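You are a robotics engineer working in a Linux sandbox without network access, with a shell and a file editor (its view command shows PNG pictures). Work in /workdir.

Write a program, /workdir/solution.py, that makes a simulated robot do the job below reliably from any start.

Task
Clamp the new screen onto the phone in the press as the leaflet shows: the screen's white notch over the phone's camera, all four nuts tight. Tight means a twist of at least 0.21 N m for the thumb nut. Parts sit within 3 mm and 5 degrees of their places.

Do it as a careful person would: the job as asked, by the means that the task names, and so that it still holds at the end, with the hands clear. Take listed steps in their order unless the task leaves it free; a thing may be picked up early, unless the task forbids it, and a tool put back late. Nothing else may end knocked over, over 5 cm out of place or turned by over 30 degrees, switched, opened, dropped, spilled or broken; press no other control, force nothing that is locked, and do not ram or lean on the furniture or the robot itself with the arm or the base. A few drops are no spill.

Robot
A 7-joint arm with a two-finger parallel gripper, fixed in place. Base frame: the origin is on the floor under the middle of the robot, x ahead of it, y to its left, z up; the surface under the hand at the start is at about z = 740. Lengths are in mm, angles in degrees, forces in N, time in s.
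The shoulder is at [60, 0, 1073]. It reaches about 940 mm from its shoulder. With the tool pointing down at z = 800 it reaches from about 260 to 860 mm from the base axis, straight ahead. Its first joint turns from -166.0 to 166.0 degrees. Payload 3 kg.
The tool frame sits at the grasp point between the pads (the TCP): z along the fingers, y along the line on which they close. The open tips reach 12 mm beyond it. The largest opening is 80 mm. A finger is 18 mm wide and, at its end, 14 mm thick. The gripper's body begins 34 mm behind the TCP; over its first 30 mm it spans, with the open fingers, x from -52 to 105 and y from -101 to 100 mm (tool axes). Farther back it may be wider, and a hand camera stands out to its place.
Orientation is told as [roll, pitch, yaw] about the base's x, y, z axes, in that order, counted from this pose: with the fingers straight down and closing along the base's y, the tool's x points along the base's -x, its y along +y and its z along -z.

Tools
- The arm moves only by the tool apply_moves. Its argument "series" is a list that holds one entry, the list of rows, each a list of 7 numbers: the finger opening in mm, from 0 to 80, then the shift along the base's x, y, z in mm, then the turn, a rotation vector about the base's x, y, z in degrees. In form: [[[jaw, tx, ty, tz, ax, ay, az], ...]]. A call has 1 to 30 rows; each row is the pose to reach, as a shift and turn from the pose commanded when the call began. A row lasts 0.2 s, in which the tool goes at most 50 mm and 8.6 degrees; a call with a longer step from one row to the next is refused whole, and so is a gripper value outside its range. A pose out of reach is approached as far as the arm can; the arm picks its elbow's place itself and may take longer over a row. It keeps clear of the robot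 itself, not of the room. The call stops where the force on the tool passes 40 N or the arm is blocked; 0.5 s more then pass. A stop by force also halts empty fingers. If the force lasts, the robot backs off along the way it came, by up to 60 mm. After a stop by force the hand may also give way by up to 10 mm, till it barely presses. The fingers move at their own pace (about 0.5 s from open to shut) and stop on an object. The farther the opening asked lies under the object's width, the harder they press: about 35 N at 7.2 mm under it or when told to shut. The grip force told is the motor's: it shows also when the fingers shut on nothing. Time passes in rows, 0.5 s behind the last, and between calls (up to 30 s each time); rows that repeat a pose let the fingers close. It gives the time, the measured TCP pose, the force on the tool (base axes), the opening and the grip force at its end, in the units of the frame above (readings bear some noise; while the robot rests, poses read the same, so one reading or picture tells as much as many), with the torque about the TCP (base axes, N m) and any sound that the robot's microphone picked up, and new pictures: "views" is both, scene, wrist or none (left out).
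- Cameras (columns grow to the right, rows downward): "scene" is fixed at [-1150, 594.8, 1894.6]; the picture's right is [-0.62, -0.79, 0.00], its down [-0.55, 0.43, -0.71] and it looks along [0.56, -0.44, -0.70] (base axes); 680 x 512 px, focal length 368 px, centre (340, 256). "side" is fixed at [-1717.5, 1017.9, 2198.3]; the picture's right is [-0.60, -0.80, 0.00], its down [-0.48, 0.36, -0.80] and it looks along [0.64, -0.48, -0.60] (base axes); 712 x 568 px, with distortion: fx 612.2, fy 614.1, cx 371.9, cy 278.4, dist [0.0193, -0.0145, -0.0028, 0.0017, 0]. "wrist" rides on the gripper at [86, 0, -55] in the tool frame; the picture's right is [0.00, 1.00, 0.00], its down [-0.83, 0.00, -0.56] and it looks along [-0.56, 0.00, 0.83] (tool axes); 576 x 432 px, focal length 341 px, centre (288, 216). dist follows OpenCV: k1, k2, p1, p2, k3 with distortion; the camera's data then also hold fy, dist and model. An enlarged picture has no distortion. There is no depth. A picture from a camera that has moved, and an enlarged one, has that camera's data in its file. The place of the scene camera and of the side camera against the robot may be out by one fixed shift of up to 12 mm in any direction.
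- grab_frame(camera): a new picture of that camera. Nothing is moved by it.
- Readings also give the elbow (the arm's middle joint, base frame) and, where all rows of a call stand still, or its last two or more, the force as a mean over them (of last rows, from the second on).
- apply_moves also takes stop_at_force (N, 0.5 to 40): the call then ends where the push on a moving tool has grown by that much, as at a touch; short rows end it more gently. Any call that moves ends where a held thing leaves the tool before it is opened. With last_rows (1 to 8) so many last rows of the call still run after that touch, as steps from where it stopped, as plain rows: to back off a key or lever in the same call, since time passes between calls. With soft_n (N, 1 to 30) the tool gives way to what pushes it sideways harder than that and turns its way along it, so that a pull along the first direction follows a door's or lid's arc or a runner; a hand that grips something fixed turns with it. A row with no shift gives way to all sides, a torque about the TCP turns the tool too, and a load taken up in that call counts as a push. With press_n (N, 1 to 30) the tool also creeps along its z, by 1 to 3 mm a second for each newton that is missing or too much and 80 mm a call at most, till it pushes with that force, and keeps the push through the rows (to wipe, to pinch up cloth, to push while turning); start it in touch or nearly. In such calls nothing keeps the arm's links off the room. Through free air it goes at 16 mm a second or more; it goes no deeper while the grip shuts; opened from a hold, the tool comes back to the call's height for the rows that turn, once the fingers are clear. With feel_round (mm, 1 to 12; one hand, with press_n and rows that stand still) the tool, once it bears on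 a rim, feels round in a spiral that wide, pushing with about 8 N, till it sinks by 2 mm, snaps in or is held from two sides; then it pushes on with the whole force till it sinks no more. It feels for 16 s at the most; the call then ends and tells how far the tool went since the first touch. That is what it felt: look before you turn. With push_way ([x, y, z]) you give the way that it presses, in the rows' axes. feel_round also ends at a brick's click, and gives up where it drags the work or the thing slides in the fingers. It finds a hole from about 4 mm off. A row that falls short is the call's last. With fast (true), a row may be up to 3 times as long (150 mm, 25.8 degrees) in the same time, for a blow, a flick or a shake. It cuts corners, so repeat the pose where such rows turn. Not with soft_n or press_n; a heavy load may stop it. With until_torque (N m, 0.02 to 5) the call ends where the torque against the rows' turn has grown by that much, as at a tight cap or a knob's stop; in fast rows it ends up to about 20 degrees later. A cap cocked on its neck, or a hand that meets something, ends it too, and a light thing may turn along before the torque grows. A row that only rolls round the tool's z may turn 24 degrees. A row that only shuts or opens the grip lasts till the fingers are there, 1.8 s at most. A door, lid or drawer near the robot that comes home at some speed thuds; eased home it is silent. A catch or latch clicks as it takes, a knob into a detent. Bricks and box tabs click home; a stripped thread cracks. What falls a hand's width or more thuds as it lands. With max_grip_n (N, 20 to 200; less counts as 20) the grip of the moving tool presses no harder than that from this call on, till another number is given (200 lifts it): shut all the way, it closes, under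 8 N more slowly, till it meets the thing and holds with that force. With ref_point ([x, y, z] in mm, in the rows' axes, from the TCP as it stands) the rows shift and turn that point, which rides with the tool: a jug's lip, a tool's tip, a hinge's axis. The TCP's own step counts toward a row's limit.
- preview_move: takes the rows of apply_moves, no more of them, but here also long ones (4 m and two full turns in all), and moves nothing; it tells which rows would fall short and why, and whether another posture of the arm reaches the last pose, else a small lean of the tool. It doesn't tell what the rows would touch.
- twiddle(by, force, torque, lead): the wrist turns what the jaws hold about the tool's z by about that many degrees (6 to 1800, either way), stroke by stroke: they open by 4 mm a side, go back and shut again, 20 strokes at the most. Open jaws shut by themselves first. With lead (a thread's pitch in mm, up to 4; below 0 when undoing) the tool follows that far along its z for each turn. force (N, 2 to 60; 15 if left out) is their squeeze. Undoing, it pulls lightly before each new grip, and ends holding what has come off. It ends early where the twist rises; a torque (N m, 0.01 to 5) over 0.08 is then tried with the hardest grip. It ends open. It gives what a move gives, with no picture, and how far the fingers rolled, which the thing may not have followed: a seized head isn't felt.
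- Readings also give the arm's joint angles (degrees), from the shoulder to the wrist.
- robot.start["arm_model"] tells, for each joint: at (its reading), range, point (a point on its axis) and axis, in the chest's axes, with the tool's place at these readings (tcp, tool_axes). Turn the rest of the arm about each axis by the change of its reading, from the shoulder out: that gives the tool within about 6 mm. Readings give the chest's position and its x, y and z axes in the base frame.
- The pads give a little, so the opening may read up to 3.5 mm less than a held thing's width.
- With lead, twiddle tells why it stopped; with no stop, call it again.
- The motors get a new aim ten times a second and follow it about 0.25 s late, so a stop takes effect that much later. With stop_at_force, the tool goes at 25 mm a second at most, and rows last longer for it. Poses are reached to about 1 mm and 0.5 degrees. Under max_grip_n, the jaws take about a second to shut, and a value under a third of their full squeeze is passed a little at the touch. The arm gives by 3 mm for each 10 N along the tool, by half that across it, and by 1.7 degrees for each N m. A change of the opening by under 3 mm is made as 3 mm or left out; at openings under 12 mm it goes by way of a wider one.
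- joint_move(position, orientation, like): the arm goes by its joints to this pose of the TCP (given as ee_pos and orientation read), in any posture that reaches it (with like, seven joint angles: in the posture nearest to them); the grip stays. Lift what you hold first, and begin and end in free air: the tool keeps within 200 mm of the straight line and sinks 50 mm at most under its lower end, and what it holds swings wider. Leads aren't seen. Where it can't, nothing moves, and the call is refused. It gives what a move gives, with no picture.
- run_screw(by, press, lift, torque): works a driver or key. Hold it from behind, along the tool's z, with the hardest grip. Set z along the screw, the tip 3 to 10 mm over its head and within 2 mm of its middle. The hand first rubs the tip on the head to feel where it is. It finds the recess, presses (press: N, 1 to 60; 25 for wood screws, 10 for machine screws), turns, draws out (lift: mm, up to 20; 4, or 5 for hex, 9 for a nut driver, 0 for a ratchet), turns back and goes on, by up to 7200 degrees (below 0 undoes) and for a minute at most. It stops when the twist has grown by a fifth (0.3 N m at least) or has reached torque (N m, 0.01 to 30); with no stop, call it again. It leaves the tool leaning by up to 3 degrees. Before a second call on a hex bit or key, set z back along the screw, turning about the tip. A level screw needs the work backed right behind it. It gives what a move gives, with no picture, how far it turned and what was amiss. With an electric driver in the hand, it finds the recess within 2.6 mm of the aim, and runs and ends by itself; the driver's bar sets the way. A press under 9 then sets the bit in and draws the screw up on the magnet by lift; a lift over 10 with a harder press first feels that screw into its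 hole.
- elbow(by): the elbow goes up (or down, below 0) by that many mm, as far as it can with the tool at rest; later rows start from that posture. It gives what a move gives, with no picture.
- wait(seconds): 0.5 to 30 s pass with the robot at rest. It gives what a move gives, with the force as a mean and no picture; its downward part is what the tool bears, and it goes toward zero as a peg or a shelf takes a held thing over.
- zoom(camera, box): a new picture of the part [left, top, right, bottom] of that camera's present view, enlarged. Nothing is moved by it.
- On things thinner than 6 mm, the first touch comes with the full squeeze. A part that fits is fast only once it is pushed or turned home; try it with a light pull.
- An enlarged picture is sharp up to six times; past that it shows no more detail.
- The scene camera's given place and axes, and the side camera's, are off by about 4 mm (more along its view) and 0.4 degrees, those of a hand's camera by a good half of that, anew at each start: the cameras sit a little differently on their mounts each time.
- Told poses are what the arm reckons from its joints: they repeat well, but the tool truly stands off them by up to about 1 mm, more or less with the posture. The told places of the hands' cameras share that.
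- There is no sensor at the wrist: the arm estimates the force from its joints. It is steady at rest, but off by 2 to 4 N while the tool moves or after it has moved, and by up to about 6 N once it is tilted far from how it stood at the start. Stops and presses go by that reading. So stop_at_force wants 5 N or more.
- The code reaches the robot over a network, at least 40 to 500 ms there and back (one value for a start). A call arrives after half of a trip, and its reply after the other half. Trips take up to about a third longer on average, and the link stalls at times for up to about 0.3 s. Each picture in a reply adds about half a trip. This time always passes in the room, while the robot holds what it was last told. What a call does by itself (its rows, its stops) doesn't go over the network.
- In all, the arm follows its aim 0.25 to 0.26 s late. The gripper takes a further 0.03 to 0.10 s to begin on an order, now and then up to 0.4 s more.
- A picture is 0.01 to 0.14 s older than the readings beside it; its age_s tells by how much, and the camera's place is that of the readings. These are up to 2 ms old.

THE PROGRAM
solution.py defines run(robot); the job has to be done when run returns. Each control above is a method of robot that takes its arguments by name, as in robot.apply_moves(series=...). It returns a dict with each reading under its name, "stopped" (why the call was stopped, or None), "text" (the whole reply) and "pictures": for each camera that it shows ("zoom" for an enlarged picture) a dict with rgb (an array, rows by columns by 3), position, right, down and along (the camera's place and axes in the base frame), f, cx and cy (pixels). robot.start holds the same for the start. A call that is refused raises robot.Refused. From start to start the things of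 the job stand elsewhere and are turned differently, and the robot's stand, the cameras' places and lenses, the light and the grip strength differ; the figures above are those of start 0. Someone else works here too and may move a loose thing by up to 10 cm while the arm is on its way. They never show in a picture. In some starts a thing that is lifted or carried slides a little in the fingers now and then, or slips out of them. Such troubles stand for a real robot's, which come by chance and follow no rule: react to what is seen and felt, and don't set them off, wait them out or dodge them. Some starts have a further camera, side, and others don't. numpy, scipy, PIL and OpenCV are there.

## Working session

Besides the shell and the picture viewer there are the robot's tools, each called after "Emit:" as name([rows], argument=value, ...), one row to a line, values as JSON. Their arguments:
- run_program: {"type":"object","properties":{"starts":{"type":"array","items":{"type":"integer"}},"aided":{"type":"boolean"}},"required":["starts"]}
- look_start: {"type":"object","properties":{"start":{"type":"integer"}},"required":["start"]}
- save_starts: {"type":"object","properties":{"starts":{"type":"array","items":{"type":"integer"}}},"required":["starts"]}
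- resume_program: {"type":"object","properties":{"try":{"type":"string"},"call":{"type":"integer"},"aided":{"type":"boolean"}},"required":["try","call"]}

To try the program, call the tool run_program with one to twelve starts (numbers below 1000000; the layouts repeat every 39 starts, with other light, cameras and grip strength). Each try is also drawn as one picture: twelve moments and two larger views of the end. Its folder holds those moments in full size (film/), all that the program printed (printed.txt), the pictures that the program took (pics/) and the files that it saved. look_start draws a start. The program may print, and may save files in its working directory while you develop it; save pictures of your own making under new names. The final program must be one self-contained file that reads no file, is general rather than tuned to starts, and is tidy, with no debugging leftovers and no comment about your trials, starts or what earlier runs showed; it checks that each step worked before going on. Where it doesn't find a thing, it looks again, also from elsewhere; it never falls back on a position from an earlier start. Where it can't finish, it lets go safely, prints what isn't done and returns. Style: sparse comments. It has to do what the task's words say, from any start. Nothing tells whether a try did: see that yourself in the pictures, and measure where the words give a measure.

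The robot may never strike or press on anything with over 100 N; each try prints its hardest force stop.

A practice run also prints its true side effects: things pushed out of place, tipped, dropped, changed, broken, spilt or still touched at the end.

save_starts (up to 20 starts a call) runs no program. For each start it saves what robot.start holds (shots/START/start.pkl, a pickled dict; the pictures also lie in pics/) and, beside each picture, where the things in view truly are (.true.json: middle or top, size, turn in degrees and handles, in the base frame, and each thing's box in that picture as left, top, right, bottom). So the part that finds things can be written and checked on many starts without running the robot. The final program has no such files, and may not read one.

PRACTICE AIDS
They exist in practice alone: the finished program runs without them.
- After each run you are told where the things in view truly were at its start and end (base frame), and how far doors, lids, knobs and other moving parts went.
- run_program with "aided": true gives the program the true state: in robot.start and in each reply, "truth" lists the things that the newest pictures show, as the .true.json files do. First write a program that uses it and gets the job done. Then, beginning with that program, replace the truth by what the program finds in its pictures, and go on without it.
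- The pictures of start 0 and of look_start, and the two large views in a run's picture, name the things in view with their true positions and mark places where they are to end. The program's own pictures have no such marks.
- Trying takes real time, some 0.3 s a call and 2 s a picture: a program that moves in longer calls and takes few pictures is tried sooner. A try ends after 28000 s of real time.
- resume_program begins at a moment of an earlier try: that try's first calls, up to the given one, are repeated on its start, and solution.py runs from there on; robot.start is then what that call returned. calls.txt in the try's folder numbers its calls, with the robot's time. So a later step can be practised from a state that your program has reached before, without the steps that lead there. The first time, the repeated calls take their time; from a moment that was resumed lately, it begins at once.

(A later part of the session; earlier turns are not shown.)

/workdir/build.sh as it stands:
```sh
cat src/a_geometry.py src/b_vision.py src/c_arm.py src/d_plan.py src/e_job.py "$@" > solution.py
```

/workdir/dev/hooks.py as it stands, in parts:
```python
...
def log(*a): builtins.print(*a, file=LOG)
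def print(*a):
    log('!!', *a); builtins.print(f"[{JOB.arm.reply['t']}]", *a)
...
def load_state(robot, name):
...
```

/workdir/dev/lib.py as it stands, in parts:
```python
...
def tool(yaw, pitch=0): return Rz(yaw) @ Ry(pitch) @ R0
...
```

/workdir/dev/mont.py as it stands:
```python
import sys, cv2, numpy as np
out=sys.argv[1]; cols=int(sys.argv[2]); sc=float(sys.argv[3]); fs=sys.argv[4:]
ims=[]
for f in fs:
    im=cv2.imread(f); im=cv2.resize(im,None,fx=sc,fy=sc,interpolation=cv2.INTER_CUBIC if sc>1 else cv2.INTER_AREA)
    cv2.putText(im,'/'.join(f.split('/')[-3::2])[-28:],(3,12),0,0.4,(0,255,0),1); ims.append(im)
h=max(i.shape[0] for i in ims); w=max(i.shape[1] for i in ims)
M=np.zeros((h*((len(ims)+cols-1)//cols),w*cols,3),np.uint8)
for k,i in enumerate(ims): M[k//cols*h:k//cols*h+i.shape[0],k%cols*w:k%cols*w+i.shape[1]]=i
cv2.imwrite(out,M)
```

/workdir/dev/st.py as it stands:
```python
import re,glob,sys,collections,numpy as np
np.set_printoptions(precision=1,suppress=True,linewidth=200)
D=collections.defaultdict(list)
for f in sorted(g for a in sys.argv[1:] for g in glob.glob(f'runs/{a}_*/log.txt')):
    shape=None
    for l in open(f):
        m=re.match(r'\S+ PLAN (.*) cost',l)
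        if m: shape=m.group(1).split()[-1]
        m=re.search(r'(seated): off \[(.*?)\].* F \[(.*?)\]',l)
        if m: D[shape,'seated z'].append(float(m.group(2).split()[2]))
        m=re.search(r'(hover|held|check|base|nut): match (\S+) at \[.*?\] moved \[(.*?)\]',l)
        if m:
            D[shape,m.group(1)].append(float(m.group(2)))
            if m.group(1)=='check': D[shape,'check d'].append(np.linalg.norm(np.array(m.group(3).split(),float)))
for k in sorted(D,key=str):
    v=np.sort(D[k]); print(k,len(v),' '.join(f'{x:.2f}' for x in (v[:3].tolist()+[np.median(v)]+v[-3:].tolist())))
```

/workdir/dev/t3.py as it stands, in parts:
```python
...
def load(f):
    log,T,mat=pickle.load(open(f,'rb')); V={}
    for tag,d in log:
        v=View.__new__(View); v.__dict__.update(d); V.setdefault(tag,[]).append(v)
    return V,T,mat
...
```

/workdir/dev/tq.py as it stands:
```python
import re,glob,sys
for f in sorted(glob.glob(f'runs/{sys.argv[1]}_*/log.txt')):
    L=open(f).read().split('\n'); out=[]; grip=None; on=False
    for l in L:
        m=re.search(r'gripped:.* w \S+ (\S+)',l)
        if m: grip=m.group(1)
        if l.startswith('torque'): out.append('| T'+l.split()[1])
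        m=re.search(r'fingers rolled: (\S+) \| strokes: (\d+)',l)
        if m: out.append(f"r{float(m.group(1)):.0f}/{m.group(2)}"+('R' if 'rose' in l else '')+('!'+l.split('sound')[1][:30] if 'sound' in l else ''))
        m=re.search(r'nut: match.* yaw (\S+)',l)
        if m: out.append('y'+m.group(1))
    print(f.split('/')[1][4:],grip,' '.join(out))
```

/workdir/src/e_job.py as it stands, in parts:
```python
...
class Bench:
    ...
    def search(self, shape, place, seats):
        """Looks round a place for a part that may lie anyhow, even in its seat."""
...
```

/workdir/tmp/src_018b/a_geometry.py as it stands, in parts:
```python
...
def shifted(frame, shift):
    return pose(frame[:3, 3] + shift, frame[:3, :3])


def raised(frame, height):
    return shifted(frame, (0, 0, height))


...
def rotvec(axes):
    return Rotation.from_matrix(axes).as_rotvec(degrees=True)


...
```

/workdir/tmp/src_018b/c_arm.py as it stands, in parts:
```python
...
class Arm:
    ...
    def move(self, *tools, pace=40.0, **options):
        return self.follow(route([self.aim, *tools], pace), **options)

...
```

```bash
cd /workdir && sed -n 120,146p runs/019_start0/log.txt | cut -c1-260; echo; grep -n -B8 -A16 "not seen in its seat" runs/019_start1/log.txt | cut -c1-260; python3 dev/tq.py 019
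```

```text
514.6 left 1.90
565.0 ee_pos: [246.2, 462.3, 805.4] | orientation: [0.5, -0.5, 104.9] | torque: [0.08, 0.04, -0.08] | gripper_width: 41.8 | fingers rolled: 675.0 | strokes: 6 | stopped: the twist at the wrist rose to the torque asked for
571.4   base: match 0.94 at [290.56 438.43 773.79] moved [0.07 0.08 0.15] [-0.    0.    0.08] err [-0.44 -0.57  0.79] yaw -150 tilt 0 #65
571.4   nut: match 0.86 at [246.9  462.14 797.82] moved [-0.44 -0.2  -2.37] [ 0.  0. -0.] err [-0.1  -0.86  0.82] yaw -64 tilt 0 #65
571.4 left -0.47
saved state10.pkl 575.1
581.1 parts: nut[669, 188, 756]0.99/10 nut[407, 189, 754]1.00 nut[540, 123, 754]0.84
581.1 PLAN thumb nut cost 1.0 tips [0.  0.  2.5] pitch 0 tilt 0 open 42 twist 11 wd 324
585.9   hover: match 0.92 at [406.29 188.84 754.13] moved [-0.29 -0.21 -0.01] [0. 0. 0.] err [-0.71 -0.16  1.13] yaw 40 tilt 0 #67
591.2   down: off [ 0.41 -0.04  0.07] [-0.08 -0.06 -0.2 ] F [-0.6, -1.4, 2.9] w 42.0 0.0 q7 6.2 
592.5   gripped: off [ 0.31 -0.04  0.07] [-0.08 -0.06  0.2 ] F [-0.5, -1.1, 2.1] w 27.1 35.1 q7 5.9 
599.9   held: match 0.80 at [335.05 414.09 822.04] moved [ 1.14 -0.84 -0.29] [ 0.13 -0.18 -0.  ] err [0.05 0.09 1.04] yaw 70 tilt 0 #68
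599.9   base: match 0.92 at [290.09 438.62 773.9 ] moved [-0.47  0.19  0.11] [0.   0.   0.02] err [-0.91 -0.38  0.9 ] yaw -150 tilt 0 #69
604.5     stop: stopped in row 8: the force on the tool passed its limit at 40 N (the readings are from after the stop); the c [333.1, 415.4, 812.6] [1.3, -1.2, 2.6]
604.5   seated: off [ 0.62 -0.29 -0.44] [0.05 0.17 0.29] F [1.3, -1.2, 2.6] w 27.1 35.0 q7 2.8 stopped in row 8: the force on the tool passed its limit at 40 N (the 
623.0 ee_pos: [332.9, 415.2, 811.1] | orientation: [-0.1, 0.3, -50.2] | torque: [-0.05, -0.04, 0.03] | gripper_width: 42.4 | stops so far: 1, the hardest at 40 N | fingers rolled: 300.0 | strokes: 3
626.0   check: match 0.84 at [333.16 414.84 804.34] moved [-0.16  0.12 -1.05] [-0.16  0.21  0.  ] err [-0.84 -0.16  0.34] yaw 130 tilt 0 #70
633.3   base: match 0.96 at [290.86 438.58 773.97] moved [ 0.77 -0.04  0.07] [-0.   0.  -0.1] err [-0.14 -0.42  0.97] yaw -150 tilt 0 #71
633.3   nut: match 0.89 at [333.98 414.62 804.64] moved [-0.06  0.01 -0.82] [-0.  0.  0.] err [-0.02 -0.38  0.64] yaw 130 tilt 0 #71
633.3 left 6.18
700.5 ee_pos: [332.4, 415.4, 807.8] | orientation: [0.4, -0.6, -84.1] | torque: [0.11, -0.09, -0.04] | gripper_width: 41.6 | stops so far: 1, the hardest at 40 N | fingers rolled: 1170.0 | strokes: 7
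711.1   base: match 0.98 at [290.91 438.22 773.71] moved [ 0.05 -0.36 -0.26] [-0.   0.  -0.3] err [-0.09  0.22  0.71] yaw -151 tilt 0 #72
711.1   nut: match 0.89 at [333.8  414.06 800.23] moved [-0.18  0.04 -4.15] [-0.  0.  0.] err [-0.2   0.06  0.23] yaw 37 tilt 0 #72
711.1 left 2.03
762.9 ee_pos: [333.0, 414.6, 807.7] | orientation: [0.2, -0.1, 83.7] | torque: [0.12, 0.1, -0.04] | gripper_width: 41.6 | stops so far: 1, the hardest at 40 N | fingers rolled: 699.0 | strokes: 6 | stopped: the twist at the wrist rose to the torque asked for
769.7   base: match 0.97 at [291.29 437.81 774.08] moved [ 0.38 -0.4   0.37] [-0.   0.  -0.1] err [ 0.29 -0.19  1.08] yaw -151 tilt 0 #73
769.7   nut: match 0.85 at [334.22 413.55 798.3 ] moved [-0.1   0.01 -2.3 ] [-0.  0.  0.] err [ 0.22 -0.45  1.3 ] yaw 61 tilt 0 #73

115-482.2   hover: match 0.99 at [558.78 222.22 753.91] moved [-0.33  0.23  0.02] [0. 0. 0.] err [-0.22 -0.78  0.91] yaw -169 tilt 0 #64
116-488.4   down: off [ 0.12 -0.12 -0.51] [ 0.14 -0.01 -0.1 ] F [-0.3, -1.8, 0.5] w 42.0 0.1 q7 -19.9 
117-489.9   gripped: off [ 0.02 -0.12 -0.51] [ 0.14 -0.01 -0.1 ] F [-0.4, -1.8, 0.5] w 26.2 31.9 q7 -19.9 
118-498.9   held: match 0.89 at [344.13 514.7  822.4 ] moved [-0.97  0.7   0.69] [-0.07 -0.13 -0.  ] err [-0.87 -0.3   0.4 ] yaw -127 tilt 0 #65
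119-498.9   base: match 0.83 at [389.43 533.48 773.79] moved [-0.56 -0.38 -0.23] [-0.    0.    0.14] err [-0.57 -1.52  0.79] yaw -98 tilt 0 #66
120-504.4   seated: off [0.52 0.44 0.9 ] [ 0.25 -0.08 -0.02] F [-0.7, -1.4, 6.0] w 26.8 32.4 q7 -16.3 
121-522.9 ee_pos: [345.6, 513.7, 808.5] | orientation: [0.4, 0.5, -38.5] | torque: [0.6, 0.36, -0.08] | gripper_width: 42.5 | fingers rolled: 300.0 | strokes: 3
122-525.9   check: match 0.30 at [345.53 511.07 801.94] moved [ 1.33 -2.57 -3.35] [-0.51 -3.33 -0.01]  #67
123:!! Trying again: the thumb nut was not seen in its seat.
124-538.8 parts: nut[284, 482, 754]0.83
125-538.8 parts: nut[562, 137, 754]0.98 nut[502, 191, 754]0.97 nut[728, 278, 754]0.85 nut[284, 481, 754]0.84
126-538.8 PLAN thumb nut cost 1.0 tips [0.  0.  2.5] pitch 0 tilt 0 open 42 twist 9 wd 455
127-551.2   hover: match 0.96 at [283.73 481.67 753.85] moved [-0.41  0.22 -0.07] [-0.  0. -0.] err [-0.27 -0.33  0.85] yaw -175 tilt 0 #71
128-557.6   down: off [0.07 0.03 0.75] [-0.05 -0.19  0.08] F [-0.2, -1.8, -1.1] w 42.0 0.0 q7 -11.6 
129-559.0   gripped: off [-0.03 -0.07  0.25] [-0.05 -0.19  0.08] F [0.2, -1.8, -1.3] w 25.5 31.8 q7 -11.6 
130-567.0   held: match 0.83 at [426.94 502.19 822.4 ] moved [-0.68  0.5   0.65] [-0.59 -0.59 -0.  ] err [-0.06 -0.81  0.4 ] yaw 173 tilt 1 #72
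131-567.0   base: match 0.87 at [389.86 533.81 773.47] moved [ 0.42  0.32 -0.32] [ 0.   0.  -0.2] err [-0.14 -1.19  0.47] yaw -98 tilt 0 #73
132-572.3   seated: off [0.01 0.2  0.24] [ 0.02 -0.12  0.2 ] F [0.0, -3.0, 5.8] w 25.5 32.3 q7 -13.3 
133-590.9 ee_pos: [428.7, 501.6, 811.7] | orientation: [0.5, 1.0, -57.8] | torque: [0.34, 0.03, -0.27] | gripper_width: 40.5 | fingers rolled: 300.0 | strokes: 3
134-593.9   check: match 0.84 at [428.01 501.85 804.21] moved [ 0.34 -0.18 -0.76] [-0.06 -0.05 -0.  ] err [ 0.01 -0.15  0.21] yaw -126 tilt 0 #74
135-601.8   base: match 0.90 at [390.05 532.98 773.53] moved [ 0.19 -0.83  0.06] [ 0.    0.   -0.32] err [ 0.05 -1.02  0.53] yaw -98 tilt 0 #75
136-601.8   nut: match 0.89 at [426.83 500.96 803.51] moved [-0.86 -0.03 -1.53] [-0. -0.  0.] err [-1.17 -1.04 -0.49] yaw -126 tilt 0 #75
137-601.8 left 5.48
138-668.0 ee_pos: [428.0, 501.5, 810.1] | orientation: [0.5, 0.0, -76.9] | torque: [0.12, 0.08, 0.02] | gripper_width: 43.0 | fingers rolled: 1160.0 | strokes: 7
139-679.1   base: match 0.87 at [390.03 533.03 773.45] moved [-0.02  0.05 -0.08] [ 0.    0.   -0.16] err [ 0.03 -0.97  0.45] yaw -99 tilt 0 #76
start0 35.1 r300/3 y1 r1160/7 y-84 r675/6R y-64 r300/3 y130 r1170/7 y37 r699/6R y61 r300/3 y-180 r1170/7 y89 r685/6R y116 r300/3 y152 r1170/7 y61 r692/6R y92 y92 r2/2R y116 r10/2R y-63 r1/2R y62 r20/2R y72 r1/2R y109 r1/2R y-71 r12/2R y52 r2/2R
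start1 31.8 r300/3 r300/3 y-126 r1160/7 y159 r714/6R y168 r300/3 y-106 r1160/7 y178 r707/6R y-171 r300/3 y144 r1160/7 y66 r714/6R y79 r300/3 y-136 r1160/7 y137 r674/6R y164 y164 r11/2R y169 r60/2 y-170 r22/2R y80 r44/2R y153 r13/2R y152 r2/2R y-178 r1/2R y63 r11/2R
start2 41.4 r300/3 y81 r1160/7 y-4 r686/6R y12 r300/4 y62 r1160/7 y-13 r707/6R y-12 r300/3 y-163 r1160/7 y125 r715/6R y119 r300/3 y-73 r1170/7 y-154 r699/6R y-129 y119 r1/2R y-129 r31/2R y12 r21/2R y-12 r1/2R y110 r2/2R y-143 r0/2R y5 r0/2R y-27 r1/2R
start22 20.9 r300/3 y-50 r1160/7 y-123 r700/6R y-111 r300/3 y84 r1160/7 y12 r700/6R y17 r300/3 y1 r1160/7 y-85 r689/6R y-71 r300/3 y65 r1160/7 y-14 r714/6R y-6 y-112 r60/2 y-71 r60/2 y16 r60/1 y-6 r1/2R y-121 r60/2 y-122 r31/2R y-77 r21/2R y6 r0/2R y-16 r11/2R
```

```bash
cd /workdir && cat dev/z.py; python3 dev/z.py 3 0.8 019_start1:65,66,67,72,73,74; grep -n "twiddle" runs/019_start1/calls.txt | head -3 | cut -c1-300; grep -n "soft_n" runs/019_start0/calls.txt | tail -4 | cut -c1-600
```

```text
import sys, glob, subprocess
# usage: z.py cols scale run:num ...
fs=[]
for a in sys.argv[3:]:
    r,n=a.split(':'); L=sorted(glob.glob(f'runs/{r}/pics/*_zoom.png'),key=lambda f:int(f.split('/')[-1].split('_')[0]))
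    fs+= [L[int(k)-1] for k in n.split(',')]
subprocess.run(['python3','dev/mont.py','tmp/m.png',sys.argv[1],sys.argv[2]]+fs)
236:236 522.9 s twiddle
257:257 590.9 s twiddle
264:264 668.0 s twiddle
```

View /workdir/tmp/m.png

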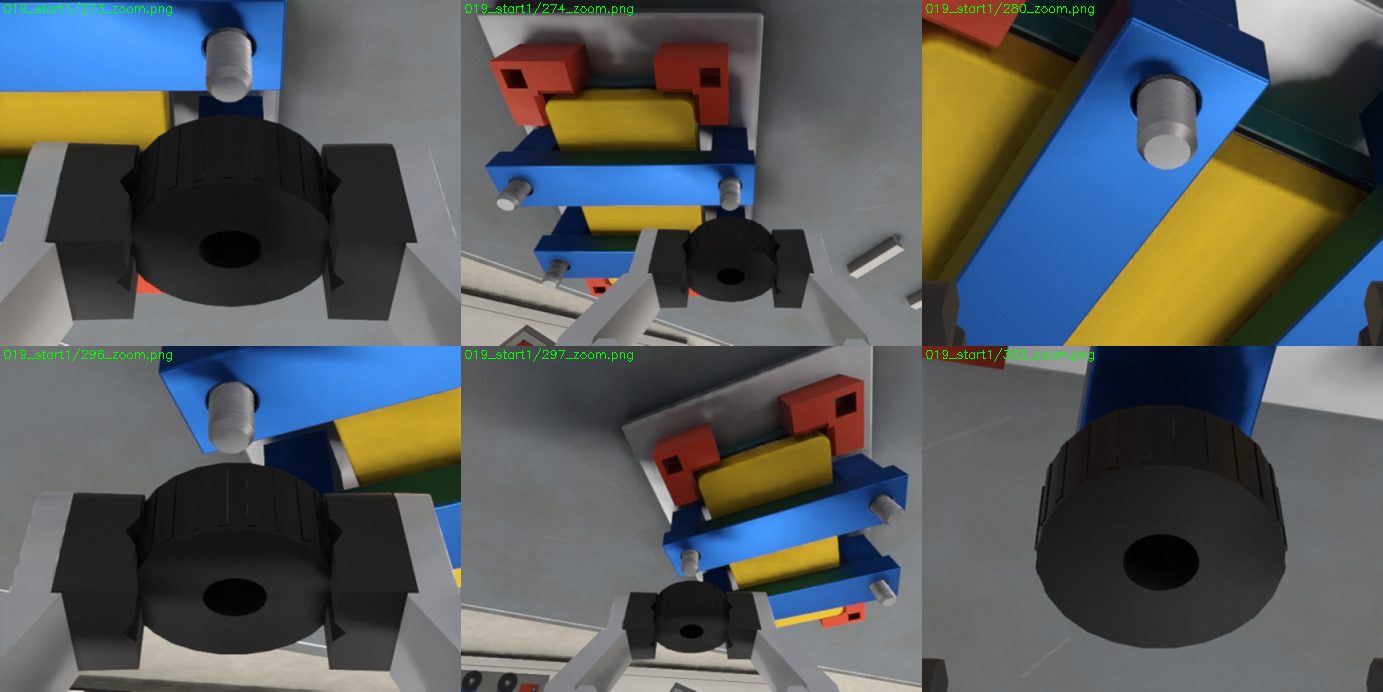

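```bash
cd /workdir && cat > dev/nu.py <<'EOF'
import re,glob,sys
for f in sorted(g for a in sys.argv[1:] for g in glob.glob(f'runs/{a}_*/log.txt')):
    shape=None; out=None
    for l in open(f):
        m=re.match(r'\S+ PLAN (.*) cost',l)
        if m: shape=m.group(1).split()[-1]
        if shape!='nut': continue
        m=re.search(r'held: match (\S+).* err \[(.*?)\]',l)
        if m: h=[float(x) for x in m.group(2).split()]
        m=re.search(r'seated: off \[(.*?)\].* F \[(.*?)\] w (\S+) \S+ q7 (\S+)(.*)',l)
        if m: out=f"{f.split('/')[1]:12} off {' '.join(f'{float(x):5.2f}' for x in m.group(1).split())} F {m.group(2):18} w {m.group(3)} {'40N' if '40 N' in m.group(5) else 'stop' if 'stop' in m.group(5) else '':4}"
        m=re.search(r'ee_pos: \[.*?, (\S+)\] .*torque: \[(.*?)\].*rolled: (\S+)',l)
        if m and out: out+=f' z {m.group(1)} T {m.group(2):20} r{m.group(3)}'
        m=re.search(r'check: match (\S+) at \[.*?\] moved \[(.*?)\]',l)
        if m and out: print(out,m.group(1),m.group(2).split()[2]); out=None
EOF
python3 dev/nu.py 018 019
```

```text
018_start13  off -0.24 -0.04 -0.41 F -1.5, -0.6, 4.2    w 25.3      z 812.0 T -0.29, -0.05, -0.08  r300.0 0.93 -1.07
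018_start15  off  0.02  0.05 -0.23 F -1.0, 0.8, 4.5     w 27.4      z 811.8 T -0.03, 0.35, 0.2     r300.0 0.86 -1.73
018_start16  off -0.17 -0.14  0.07 F -2.0, -0.1, 1.9    w 27.1      z 812.6 T 0.18, -0.28, -0.05   r300.0 0.85 -0.67
018_start19  off  0.03 -0.10 -0.47 F -0.3, -1.9, 1.6    w 27.0      z 812.0 T 0.1, 0.18, -0.03     r300.0 0.86 -1.16
018_start2   off  0.14  0.13  0.25 F -0.8, -0.8, 1.6    w 25.3      z 812.2 T -0.28, -0.31, 0.06   r300.0 0.88 -0.68
018_start22  off  0.00  0.19  0.26 F 0.1, -2.5, 0.8     w 25.7      z 812.1 T 0.06, 0.09, 0.01     r300.0 0.91 -0.8
018_start23  off -0.34 -0.50 -0.55 F -1.9, -1.7, 1.7    w 26.8      z 811.1 T 0.12, -0.13, 0.03    r300.0 0.86 -0.47
018_start24  off -0.08  0.12 -0.04 F -1.6, -1.1, 3.3    w 25.6      z 810.2 T 0.09, -0.06, -0.01   r300.0 0.86 -0.75
018_start5   off  0.06 -0.25 -0.12 F 0.0, -0.8, 3.2     w 25.3      z 811.6 T 0.16, 0.03, 0.08     r300.0 0.87 -0.86
018_start9   off -0.13 -0.21 -0.09 F -0.3, -0.3, 2.2    w 26.2      z 811.0 T -0.11, 0.12, -0.05   r300.0 0.82 -1.11
019_start0   off  0.03  0.69  0.03 F 0.3, -0.8, 5.0     w 26.7      z 811.1 T -0.1, 0.06, -0.01    r300.0 0.81 -0.84
019_start0   off  0.62 -0.29 -0.44 F 1.3, -1.2, 2.6     w 27.1 40N  z 811.1 T -0.05, -0.04, 0.03   r300.0 0.84 -1.05
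019_start0   off  0.33 -0.31 -0.32 F -0.1, -2.7, 5.3    w 26.9      z 811.9 T 0.08, 0.19, -0.09    r300.0 0.83 -1.34
019_start0   off  0.16  0.31 -0.15 F 0.6, -1.8, 7.3     w 25.2      z 812.5 T 0.08, 0.1, -0.08     r300.0 0.84 -0.4
019_start1   off  0.52  0.44  0.90 F -0.7, -1.4, 6.0    w 26.8      z 808.5 T 0.6, 0.36, -0.08     r300.0 0.30 -3.35
019_start1   off  0.01  0.20  0.24 F 0.0, -3.0, 5.8     w 25.5      z 811.7 T 0.34, 0.03, -0.27    r300.0 0.84 -0.76
019_start1   off  0.16 -0.31  0.29 F 0.1, -1.2, 5.0     w 25.5      z 811.4 T 0.31, 0.0, -0.24     r300.0 0.91 -0.91
019_start1   off -0.00 -0.12 -0.82 F -0.7, -2.6, 3.5    w 25.2      z 811.8 T 0.25, -0.02, -0.15   r300.0 0.82 -0.8
019_start1   off -0.30  0.13  0.14 F -0.2, -1.3, 4.6    w 27.0      z 811.4 T 0.41, 0.12, 0.02     r300.0 0.88 -0.82
019_start2   off  0.01 -0.87 -0.06 F -0.8, -0.2, 1.8    w 25.4      z 810.4 T -0.16, -0.15, 0.03   r300.0 0.86 -0.55
019_start2   off  0.29 -0.24  0.16 F -2.4, -1.0, 2.8    w 25.4      z 812.2 T 0.06, -0.08, 0.1     r300.0 0.88 -0.28
019_start2   off -0.26  0.30  0.11 F 1.0, -0.2, 3.8     w 26.1      z 810.6 T -0.15, -0.05, -0.02  r300.0 0.83 -0.51
019_start2   off  0.06 -0.07  0.12 F -0.5, 0.5, 4.5     w 25.8      z 812.0 T -0.13, -0.15, 0.01   r300.0 0.86 -0.9
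019_start22  off  0.08 -0.50 -0.00 F -0.1, -1.2, 1.6    w 25.4      z 812.1 T 0.11, -0.12, 0.07    r300.0 0.91 -0.52
019_start22  off  0.06 -0.17  0.37 F -0.7, -2.3, 4.4    w 25.4      z 812.3 T -0.05, -0.12, 0.01   r300.0 0.89 -1.09
019_start22  off  0.18 -0.02  0.19 F -1.0, -1.3, 2.8    w 27.4      z 811.5 T 0.21, 0.01, 0.06     r300.0 0.85 -0.9
019_start22  off  0.21 -0.28  0.08 F -0.1, -1.1, 3.0    w 25.9      z 811.5 T 0.22, -0.06, 0.05    r300.0 0.86 -0.86
```

```bash
cd /workdir && grep -n -B4 -A2 " 604.5 s" runs/019_start0/calls.txt; grep -n "stop\|40 N" runs/018_start22/calls.txt | head -5; grep -n "stops so far" runs/018_start22/log.txt | head -2 | cut -c1-100; grep -n "stop" runs/018_start22/log.txt | cut -c1-200 | head
```

```text
240-240 599.9 s apply_moves
241-241 600.1 s zoom
242-242 600.5 s zoom
243-243 602.3 s apply_moves
244:244 604.5 s apply_moves
245-245 623.0 s twiddle
246-246 626.0 s apply_moves
102:446.0 ee_pos: [224.7, 620.9, 812.1] | orientation: [0.0, 0.0, -28.5] | torque: [0.06, 0.09, 0.01
107:519.6 ee_pos: [224.7, 620.4, 810.3] | orientation: [-0.5, 0.8, -55.6] | torque: [0.1, -0.03, -0.
1:['stopped', 'text', '1.00 times; it has an f, cx and cy of its own', 'truth', 'pictures']
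102:446.0 ee_pos: [224.7, 620.9, 812.1] | orientation: [0.0, 0.0, -28.5] | torque: [0.06, 0.09, 0.01] | gripper_width: 40.6 | stops so far: 1, the hardest at 40 N | fingers rolled: 300.0 | strokes: 3
107:519.6 ee_pos: [224.7, 620.4, 810.3] | orientation: [-0.5, 0.8, -55.6] | torque: [0.1, -0.03, -0.03] | gripper_width: 41.5 | stops so far: 1, the hardest at 40 N | fingers rolled: 1160.0 | strokes:
111:578.9 ee_pos: [223.7, 619.1, 807.5] | orientation: [0.2, 0.4, 95.3] | torque: [-0.04, -0.06, -0.02] | gripper_width: 40.8 | stops so far: 1, the hardest at 40 N | fingers rolled: 701.0 | strokes: 
119:609.5 ee_pos: [222.6, 619.4, 807.6] | orientation: [0.1, -0.2, -179.6] | torque: [0.16, 0.1, -0.06] | gripper_width: 41.8 | stops so far: 1, the hardest at 40 N | fingers rolled: 45.0 | strokes: 2
124:632.1 ee_pos: [222.5, 619.1, 807.1] | orientation: [0.0, -0.1, 167.0] | torque: [0.12, -0.02, -0.09] | gripper_width: 41.5 | stops so far: 1, the hardest at 40 N | fingers rolled: 33.0 | strokes: 
129:647.2 ee_pos: [223.4, 617.8, 807.8] | orientation: [0.0, 0.0, 160.3] | torque: [0.05, -0.04, -0.03] | gripper_width: 41.3 | stops so far: 1, the hardest at 40 N | fingers rolled: 45.0 | strokes: 1
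134:662.4 ee_pos: [222.7, 617.7, 807.9] | orientation: [-0.1, -0.1, 160.6] | torque: [0.12, 0.0, 0.15] | gripper_width: 41.0 | stops so far: 1, the hardest at 40 N | fingers rolled: 45.0 | strokes: 1
139:677.0 ee_pos: [222.0, 617.7, 807.0] | orientation: [0.0, 0.0, 160.3] | torque: [0.16, -0.03, -0.08] | gripper_width: 41.0 | stops so far: 1, the hardest at 40 N | fingers rolled: 45.0 | strokes: 1
```

```bash
cd /workdir && cat > dev/h8.py <<'EOF'

def run(robot):
    job = load_state(robot, '/workdir/runs/019_start0/state10.pkl'); arm = job.arm; arm.jaw = 0.0
    P = builtins.print
    z0 = arm.aim.copy(); P(z0[:3, 3])
    def show(tag): P(tag, arm.reply['t'], arm.tool[:3, 3] - z0[:3, 3], rotvec(arm.tool[:3, :3] @ z0[:3, :3].T), arm.reply['force'], arm.reply['torque'], arm.width, (arm.reply['stopped'] or '')[:75])
    for k in range(3):
        arm.move(raised(z0, -7.2), pace=1.2, soft_n=3, stop_at_force=14); show('soft')
        if '40 N' in arm.reply['text']: P(arm.reply['text'])
        arm.move(z0, pace=2); show('up')
    for d in (3, 4, 4.6, 5.2, 5.8, 6.4, 7, 7.6, 8.2, 9):
        arm.move(raised(z0, -d), pace=1.2, stop_at_force=20); show(f'step {d}')
    arm.move(z0, pace=2, stop_at_force=15); show('up')
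EOF
sh build.sh dev/hooks.py dev/h8.py
```

```text
(no output)
```

Emit:
resume_program(try="019_start0", call=243, aided=true)

```text
start 0: the program ran to its end; ended at 626 s after 17 calls; force stops 1, the hardest at 40 N; side effects: sp nut1 is still touched; picture: runs/020_start0/film.png
truly, at the start (base frame, mm): press base middle [291.0, 439.0, 773.0], turned -151.0 degrees; corner guide middle [30.0, 546.0, 756.0], turned 138.0 degrees; corner guide middle [59.0, 614.0, 756.0], turned -9.0 degrees; corner guide middle [115.0, 663.0, 756.0], turned 156.0 degrees; corner guide middle [-16.0, 508.0, 753.0], turned 1.0 degrees; screenless phone middle [238.0, 689.0, 750.0], turned -50.0 degrees; new screen middle [166.0, 583.0, 755.0], turned -45.0 degrees; rubber press pad middle [626.0, 260.0, 751.0], turned -156.0 degrees; clamp bridge middle [396.0, 337.0, 762.0], turned 130.0 degrees; clamp bridge middle [514.0, 21.0, 759.0], turned -96.0 degrees; thumb nut middle [540.0, 123.0, 753.0], turned 91.0 degrees; thumb nut middle [407.0, 189.0, 753.0], turned 40.0 degrees; thumb nut middle [670.0, 187.0, 753.0], turned 55.0 degrees; thumb nut middle [470.0, 288.0, 753.0], turned -86.0 degrees; grey work mat middle [318.0, 431.0, 747.0], turned -45.0 degrees
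truly, at the end (base frame, mm): press base middle [291.0, 439.0, 773.0], turned -151.0 degrees; corner guide middle [330.0, 493.0, 768.0], turned 31.0 degrees; corner guide middle [358.0, 443.0, 768.0], turned -61.0 degrees; corner guide middle [252.0, 384.0, 768.0], turned -151.0 degrees; corner guide middle [224.0, 434.0, 768.0], turned 119.0 degrees; screenless phone middle [291.0, 439.0, 762.0], turned -151.0 degrees; new screen middle [291.0, 438.0, 768.0], turned -151.0 degrees; rubber press pad middle [291.0, 439.0, 774.0], turned -151.0 degrees; clamp bridge middle [268.0, 425.0, 774.0], turned -151.0 degrees; clamp bridge middle [314.0, 451.0, 774.0], turned 30.0 degrees; thumb nut middle [540.0, 123.0, 753.0], turned 91.0 degrees; thumb nut middle [334.0, 416.0, 808.0], turned 71.0 degrees; thumb nut middle [670.0, 187.0, 753.0], turned 55.0 degrees; thumb nut middle [247.0, 462.0, 797.0], turned -64.0 degrees; grey work mat middle [318.0, 431.0, 747.0], turned -45.0 degrees; screen press leaflet middle [469.0, 728.0, 873.0], turned -50.0 degrees
 [0.0, 0.0, 1.0]]
stops so far: 1, the hardest at 40 N
stopped in row 8: the force on the tool passed its limit at 40 N (the readings are from after the stop); the commanded pose is now the measured one
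up 606.2 [ 0.2 -0.7 -0.1] [0. 0. 0.] [-0.5, -0.2, 0.3] [-0.08, -0.01, -0.09] 27.1 
soft 608.3 [-0.1 -0.5 -6.3] [0. 0. 0.] [-0.2, -1.6, 2.9] [-0.04, 0.0, 0.01] 27.1 
t: 608.3
ee_pos: [332.8, 415.4, 812.7]
orientation: [0.2, 0.2, 69.8]
force: [-0.2, -1.6, 2.9]
torque: [-0.04, 0.0, 0.01]
gripper_width: 27.1
grasp_force: 34.7
joint angles: [28.5, 22.4, 25.3, 136.5, -22.4, 25.0, 2.8]
elbow: [210.0, 121.1, 1337.1]
joints allow a turn about the tool's z of: [170.0, -240.0]
chest position: [0.1, 0.2, 1073.0]
chest axes: [[1.0, 0.0, 0.0], [0.0, 1.0, 0.0], [0.0, 0.0, 1.0]]
stops so far: 1, the hardest at 40 N
up 610.0 [ 0.2 -0.3  0.2] [0. 0. 0.] [0.6, -1.0, -0.1] [0.03, 0.11, -0.04] 27.1 
soft 612.2 [ 0.  -0.9 -6.3] [ 0.34 -0.23 -0.  ] [0.4, -3.4, 2.4] [0.17, 0.2, -0.14] 27.1 
t: 612.2
ee_pos: [332.9, 415.0, 812.7]
orientation: [0.1, -0.2, 69.8]
force: [0.4, -3.4, 2.4]
torque: [0.17, 0.2, -0.14]
gripper_width: 27.1
grasp_force: 34.8
joint angles: [28.5, 22.3, 25.1, 136.8, -22.6, 24.3, 2.9]
elbow: [209.0, 120.9, 1336.9]
joints allow a turn about the tool's z of: [170.0, -240.0]
chest position: [0.1, 0.1, 1073.0]
chest axes: [[1.0, 0.0, 0.0], [0.0, 1.0, 0.0001], [0.0, -0.0001, 1.0]]
stops so far: 1, the hardest at 40 N
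up 613.9 [ 0.3  0.  -0.4] [ 0.43 -0.27 -0.  ] [0.7, -0.9, -1.1] [0.07, 0.1, -0.05] 27.1 
step 3 615.4 [ 0.1 -0.1 -3.1] [ 0.43 -0.27 -0.  ] [-0.5, -0.2, 1.2] [-0.01, -0.01, -0.06] 27.1 
step 4 616.5 [ 0.2  0.1 -3.7] [ 0.43 -0.27 -0.  ] [1.4, -1.0, 1.3] [0.1, 0.2, -0.02] 27.1 
step 4.6 617.6 [ 0.  -0.1 -5.2] [ 0.03  0.09 -0.  ] [0.4, -0.6, 1.2] [0.02, 0.13, -0.02] 27.1 
step 5.2 618.4 [ 0.1 -0.1 -4.7] [0. 0. 0.] [1.5, -0.8, 1.2] [0.04, 0.24, -0.02] 27.1 
step 5.8 619.5 [ 0.2 -0.4 -6.4] [ 0.03  0.09 -0.  ] [-0.3, -0.8, -0.5] [0.01, 0.04, -0.03] 27.1 
step 6.4 620.4 [ 0.2 -0.4 -6.4] [0. 0. 0.] [-0.5, -1.4, -0.5] [-0.01, 0.05, -0.03] 27.1 
step 7 621.5 [ 0.2 -0.4 -6.4] [0. 0. 0.] [-0.8, -0.4, 1.7] [-0.02, 0.06, -0.04] 27.1 
step 7.6 622.6 [ 0.1 -0.4 -6.4] [0. 0. 0.] [0.6, -2.4, 4.5] [-0.03, 0.07, -0.03] 27.1 
step 8.2 623.6 [ 0.2 -0.3 -6.4] [0. 0. 0.] [-1.5, -5.6, 7.9] [0.0, 0.06, -0.03] 27.1 
step 9 624.7 [ 0.2 -0.3 -6.4] [0. 0. 0.] [-1.9, -6.3, 10.5] [-0.04, 0.06, -0.03] 27.1 
up 626.4 [ 0.   1.2 -3.3] [0. 0. 0.] [-0.4, -1.3, 1.2] [0.13, 0.01, -0.07] 27.1
```

```bash
cd /workdir && ls runs | tail -3 && head -20 runs/020_start0/printed.txt | cut -c1-200 && cat > dev/h8.py <<'EOF'

def run(robot):
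    job = load_state(robot, '/workdir/runs/019_start0/state10.pkl'); arm = job.arm; arm.jaw = 0.0
    P = builtins.print
    z0 = arm.aim.copy()
    def show(tag): P(tag, arm.reply['t'], arm.tool[:3, 3] - z0[:3, 3], rotvec(arm.tool[:3, :3] @ z0[:3, :3].T), arm.reply['force'], arm.reply['torque'], arm.width, (arm.reply['stopped'] or '')[:75])
    arm.move(raised(z0, -7.2), pace=0.5, soft_n=3, stop_at_force=14); show('slow soft')
    arm.move(z0, pace=2); show('up')
    for dx, dy in ((0.8, 0), (0, 0.8), (-0.8, 0), (0, -0.8), (1.3, 0), (0, 1.3), (-1.3, 0), (0, -1.3)):
        arm.move(shifted(z0, (dx, dy, 0)), pace=2); arm.move(shifted(z0, (dx, dy, 0)), pace=2)
        arm.move(shifted(z0, (dx, dy, -7.2)), pace=1.2, soft_n=3, stop_at_force=14); show(f'soft {dx} {dy}')
        arm.move(z0, pace=2)
EOF
sh build.sh dev/hooks.py dev/h8.py
```

```text
019_start2
019_start22
020_start0
[332.9 415.9 819. ]
soft 604.5 [-0.1 -0.5 -6.4] [0. 0. 0.] [1.3, -1.2, 2.6] [-0.04, 0.18, -0.06] 27.1 stopped in row 8: the force on the tool passed its limit at 40 N (the readi
t: 604.5
ee_pos: [332.8, 415.4, 812.6]
orientation: [0.2, 0.2, 69.8]
force: [1.3, -1.2, 2.6]
torque: [-0.04, 0.18, -0.06]
gripper_width: 27.1
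grasp_force: 34.9
joint angles: [28.5, 22.4, 25.3, 136.5, -22.4, 24.9, 2.8]
elbow: [210.0, 121.0, 1337.1]
joints allow a turn about the tool's z of: [170.0, -240.0]
chest position: [0.1, 0.2, 1073.0]
chest axes: [[1.0, 0.0, 0.0], [0.0, 1.0, 0.0], [0.0, 0.0, 1.0]]
stops so far: 1, the hardest at 40 N
stopped in row 8: the force on the tool passed its limit at 40 N (the readings are from after the stop); the commanded pose is now the measured one
up 606.2 [ 0.2 -0.7 -0.1] [0. 0. 0.] [-0.5, -0.2, 0.3] [-0.08, -0.01, -0.09] 27.1 
soft 608.3 [-0.1 -0.5 -6.3] [0. 0. 0.] [-0.2, -1.6, 2.9] [-0.04, 0.0, 0.01] 27.1 
t: 608.3
ee_pos: [332.8, 415.4, 812.7]
```

Emit:
resume_program(try="019_start0", call=243, aided=true)

```text
start 0: the program ran to its end; ended at 652 s after 34 calls; force stops 0; side effects: sp nut1 is still touched; picture: runs/021_start0/film.png
truly, at the start (base frame, mm): press base middle [291.0, 439.0, 773.0], turned -151.0 degrees; corner guide middle [30.0, 546.0, 756.0], turned 138.0 degrees; corner guide middle [59.0, 614.0, 756.0], turned -9.0 degrees; corner guide middle [115.0, 663.0, 756.0], turned 156.0 degrees; corner guide middle [-16.0, 508.0, 753.0], turned 1.0 degrees; screenless phone middle [238.0, 689.0, 750.0], turned -50.0 degrees; new screen middle [166.0, 583.0, 755.0], turned -45.0 degrees; rubber press pad middle [626.0, 260.0, 751.0], turned -156.0 degrees; clamp bridge middle [396.0, 337.0, 762.0], turned 130.0 degrees; clamp bridge middle [514.0, 21.0, 759.0], turned -96.0 degrees; thumb nut middle [540.0, 123.0, 753.0], turned 91.0 degrees; thumb nut middle [407.0, 189.0, 753.0], turned 40.0 degrees; thumb nut middle [670.0, 187.0, 753.0], turned 55.0 degrees; thumb nut middle [470.0, 288.0, 753.0], turned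 -86.0 degrees; grey work mat middle [318.0, 431.0, 747.0], turned -45.0 degrees
truly, at the end (base frame, mm): press base middle [292.0, 438.0, 775.0], turned -152.0 degrees; corner guide middle [332.0, 492.0, 769.0], turned 29.0 degrees; corner guide middle [359.0, 441.0, 771.0], turned -62.0 degrees; corner guide middle [252.0, 384.0, 771.0], turned -152.0 degrees; corner guide middle [225.0, 434.0, 769.0], turned 118.0 degrees; screenless phone middle [292.0, 437.0, 765.0], turned -152.0 degrees; new screen middle [292.0, 437.0, 770.0], turned -152.0 degrees; rubber press pad middle [292.0, 439.0, 777.0], turned -152.0 degrees; clamp bridge middle [269.0, 425.0, 776.0], turned -152.0 degrees; clamp bridge middle [315.0, 450.0, 776.0], turned 29.0 degrees; thumb nut middle [540.0, 123.0, 753.0], turned 91.0 degrees; thumb nut middle [334.0, 414.0, 809.0], turned 48.0 degrees; thumb nut middle [248.0, 463.0, 798.0], turned -65.0 degrees; grey work mat middle [318.0, 431.0, 747.0], turned -45.0 degrees; screen press leaflet middle [469.0, 728.0, 873.0], turned -50.0 degrees
slow soft 606.2 [-0.1 -0.2 -6.5] [0. 0. 0.] [0.0, -2.0, 4.6] [0.03, 0.09, -0.06] 27.1 
up 607.9 [ 0.  -0.5  0.4] [0. 0. 0.] [-0.8, -1.6, 0.3] [0.17, -0.01, -0.09] 27.1 
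soft 0.8 0 611.9 [ 0.5  0.1 -6.3] [0. 0. 0.] [0.4, -3.0, 3.5] [0.24, 0.08, -0.05] 27.1 
soft 0 0.8 617.6 [ 0.4  0.5 -6.4] [ 0.13  0.06 -0.  ] [1.4, -1.7, 3.4] [0.08, 0.11, 0.06] 25.6 
soft -0.8 0 623.8 [ 1.3  0.3 -2.9] [0.36 0.4  0.1 ] [-0.4, -1.0, -11.7] [-0.12, -0.37, 0.07] 25.4 
soft 0 -0.8 628.9 [ 0.7 -1.6 -2.9] [ 0.42  0.27 -0.5 ] [1.8, 1.1, -10.5] [0.0, 0.02, -0.05] 25.4 
soft 1.3 0 634.2 [ 1.5 -1.7 -3.5] [0.71 0.49 0.4 ] [1.7, 1.6, -10.9] [-0.28, -0.02, -0.03] 25.4 
soft 0 1.3 639.7 [ 0.8 -1.1 -2.8] [ 0.27  0.43 -0.2 ] [4.5, -1.0, -10.2] [-0.17, -0.23, 0.06] 25.4 
soft -1.3 0 645.0 [-0.3 -1.  -3.1] [ 0.49  0.46 -0.3 ] [6.9, -3.5, -6.9] [0.0, -0.07, 0.05] 25.4 
soft 0 -1.3 651.0 [ 0.4 -2.2 -2.6] [ 0.69  0.71 -0.  ] [-1.0, -1.6, -9.1] [-0.09, -0.03, -0.02] 25.4
```

```bash
cd /workdir && python3 - <<'EOF'
import glob,json
f=sorted(glob.glob('shots/*/pics/*wrist*.true.json'))[0]; d=json.load(open(f))
L=d if isinstance(d,list) else [v for v in d.values() if isinstance(v,list)][0]
print(f, type(d), (list(d) if isinstance(d,dict) else '')); print({k for x in L for k in x}); print([x for x in L if 'nut' in x['name']][:1])
EOF
ls runs/019_start22/pics | tail -3; python3 dev/st.py 019
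```

```text
shots/0/pics/000_wrist.true.json <class 'dict'> ['time_s', 'things']
{'box', 'foot_top_z', 'tilt', 'centre', 'size', 'name', 'yaw'}
[{'name': 'thumb nut', 'centre': [540.0, 123.0, 753.0], 'size': [28.0, 28.0, 15.0], 'yaw': 91.0, 'tilt': 0, 'foot_top_z': [746.0, 761.0], 'box': [240, 162, 264, 187]}]
439_zoom.png
444_zoom.json
444_zoom.png
('bridge', 'base') 8 0.88 0.89 0.92 0.94 0.97 0.98 0.99
('bridge', 'check d') 8 0.37 0.45 0.65 0.73 1.01 1.03 1.25
('bridge', 'check') 8 0.94 0.96 0.97 0.98 0.99 1.00 1.00
('bridge', 'held') 10 0.71 0.97 0.97 0.98 0.99 0.99 1.00
('bridge', 'hover') 12 0.91 0.94 0.95 0.97 0.99 0.99 1.00
('bridge', 'seated z') 8 -0.70 -0.62 -0.39 0.06 0.07 0.31 0.41
('guide', 'base') 17 0.77 0.84 0.92 0.95 0.96 0.97 0.98
('guide', 'check d') 16 0.39 0.40 0.45 0.55 0.74 0.77 0.77
('guide', 'check') 16 0.91 0.92 0.93 0.95 0.98 0.99 0.99
('guide', 'held') 19 0.82 0.83 0.84 0.91 0.95 0.95 0.95
('guide', 'hover') 20 0.00 0.90 0.91 0.94 0.96 0.96 0.96
('guide', 'seated z') 17 -0.66 -0.39 -0.26 0.04 8.73 8.90 9.13
('nut', 'base') 98 0.83 0.83 0.84 0.94 0.98 0.98 0.99
('nut', 'check d') 17 0.73 0.77 0.83 1.06 1.22 1.49 4.43
('nut', 'check') 17 0.30 0.81 0.82 0.85 0.89 0.91 0.91
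('nut', 'held') 17 0.73 0.76 0.79 0.83 0.87 0.88 0.89
('nut', 'hover') 20 0.91 0.92 0.93 0.96 0.99 0.99 0.99
('nut', 'nut') 81 0.72 0.74 0.74 0.84 0.90 0.93 0.93
('nut', 'seated z') 17 -0.82 -0.44 -0.32 0.11 0.29 0.37 0.90
('pad', 'base') 4 0.84 0.86 0.90 0.88 0.86 0.90 0.90
('pad', 'check d') 4 0.56 0.65 0.88 0.76 0.65 0.88 1.51
('pad', 'check') 4 1.00 1.00 1.00 1.00 1.00 1.00 1.00
('pad', 'held') 4 0.90 0.99 1.00 0.99 0.99 1.00 1.00
('pad', 'hover') 4 1.00 1.00 1.00 1.00 1.00 1.00 1.00
('pad', 'seated z') 4 -0.19 -0.03 0.49 0.23 -0.03 0.49 0.60
('phone', 'base') 4 0.88 0.89 0.89 0.89 0.89 0.89 0.92
('phone', 'check d') 4 0.60 0.69 0.81 0.75 0.69 0.81 0.86
('phone', 'check') 4 0.99 1.00 1.00 1.00 1.00 1.00 1.00
('phone', 'held') 4 1.00 1.00 1.00 1.00 1.00 1.00 1.00
('phone', 'hover') 4 1.00 1.00 1.00 1.00 1.00 1.00 1.00
('phone', 'seated z') 4 0.21 0.32 0.50 0.41 0.32 0.50 0.75
('screen', 'base') 4 0.81 0.88 0.90 0.89 0.88 0.90 0.91
('screen', 'check d') 4 0.27 0.69 0.91 0.80 0.69 0.91 1.00
('screen', 'check') 4 0.99 0.99 0.99 0.99 0.99 0.99 1.00
('screen', 'held') 4 0.99 1.00 1.00 1.00 1.00 1.00 1.00
('screen', 'hover') 4 0.91 0.93 0.94 0.94 0.93 0.94 0.98
('screen', 'seated z') 4 -0.44 -0.33 0.05 -0.14 -0.33 0.05 0.62
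```

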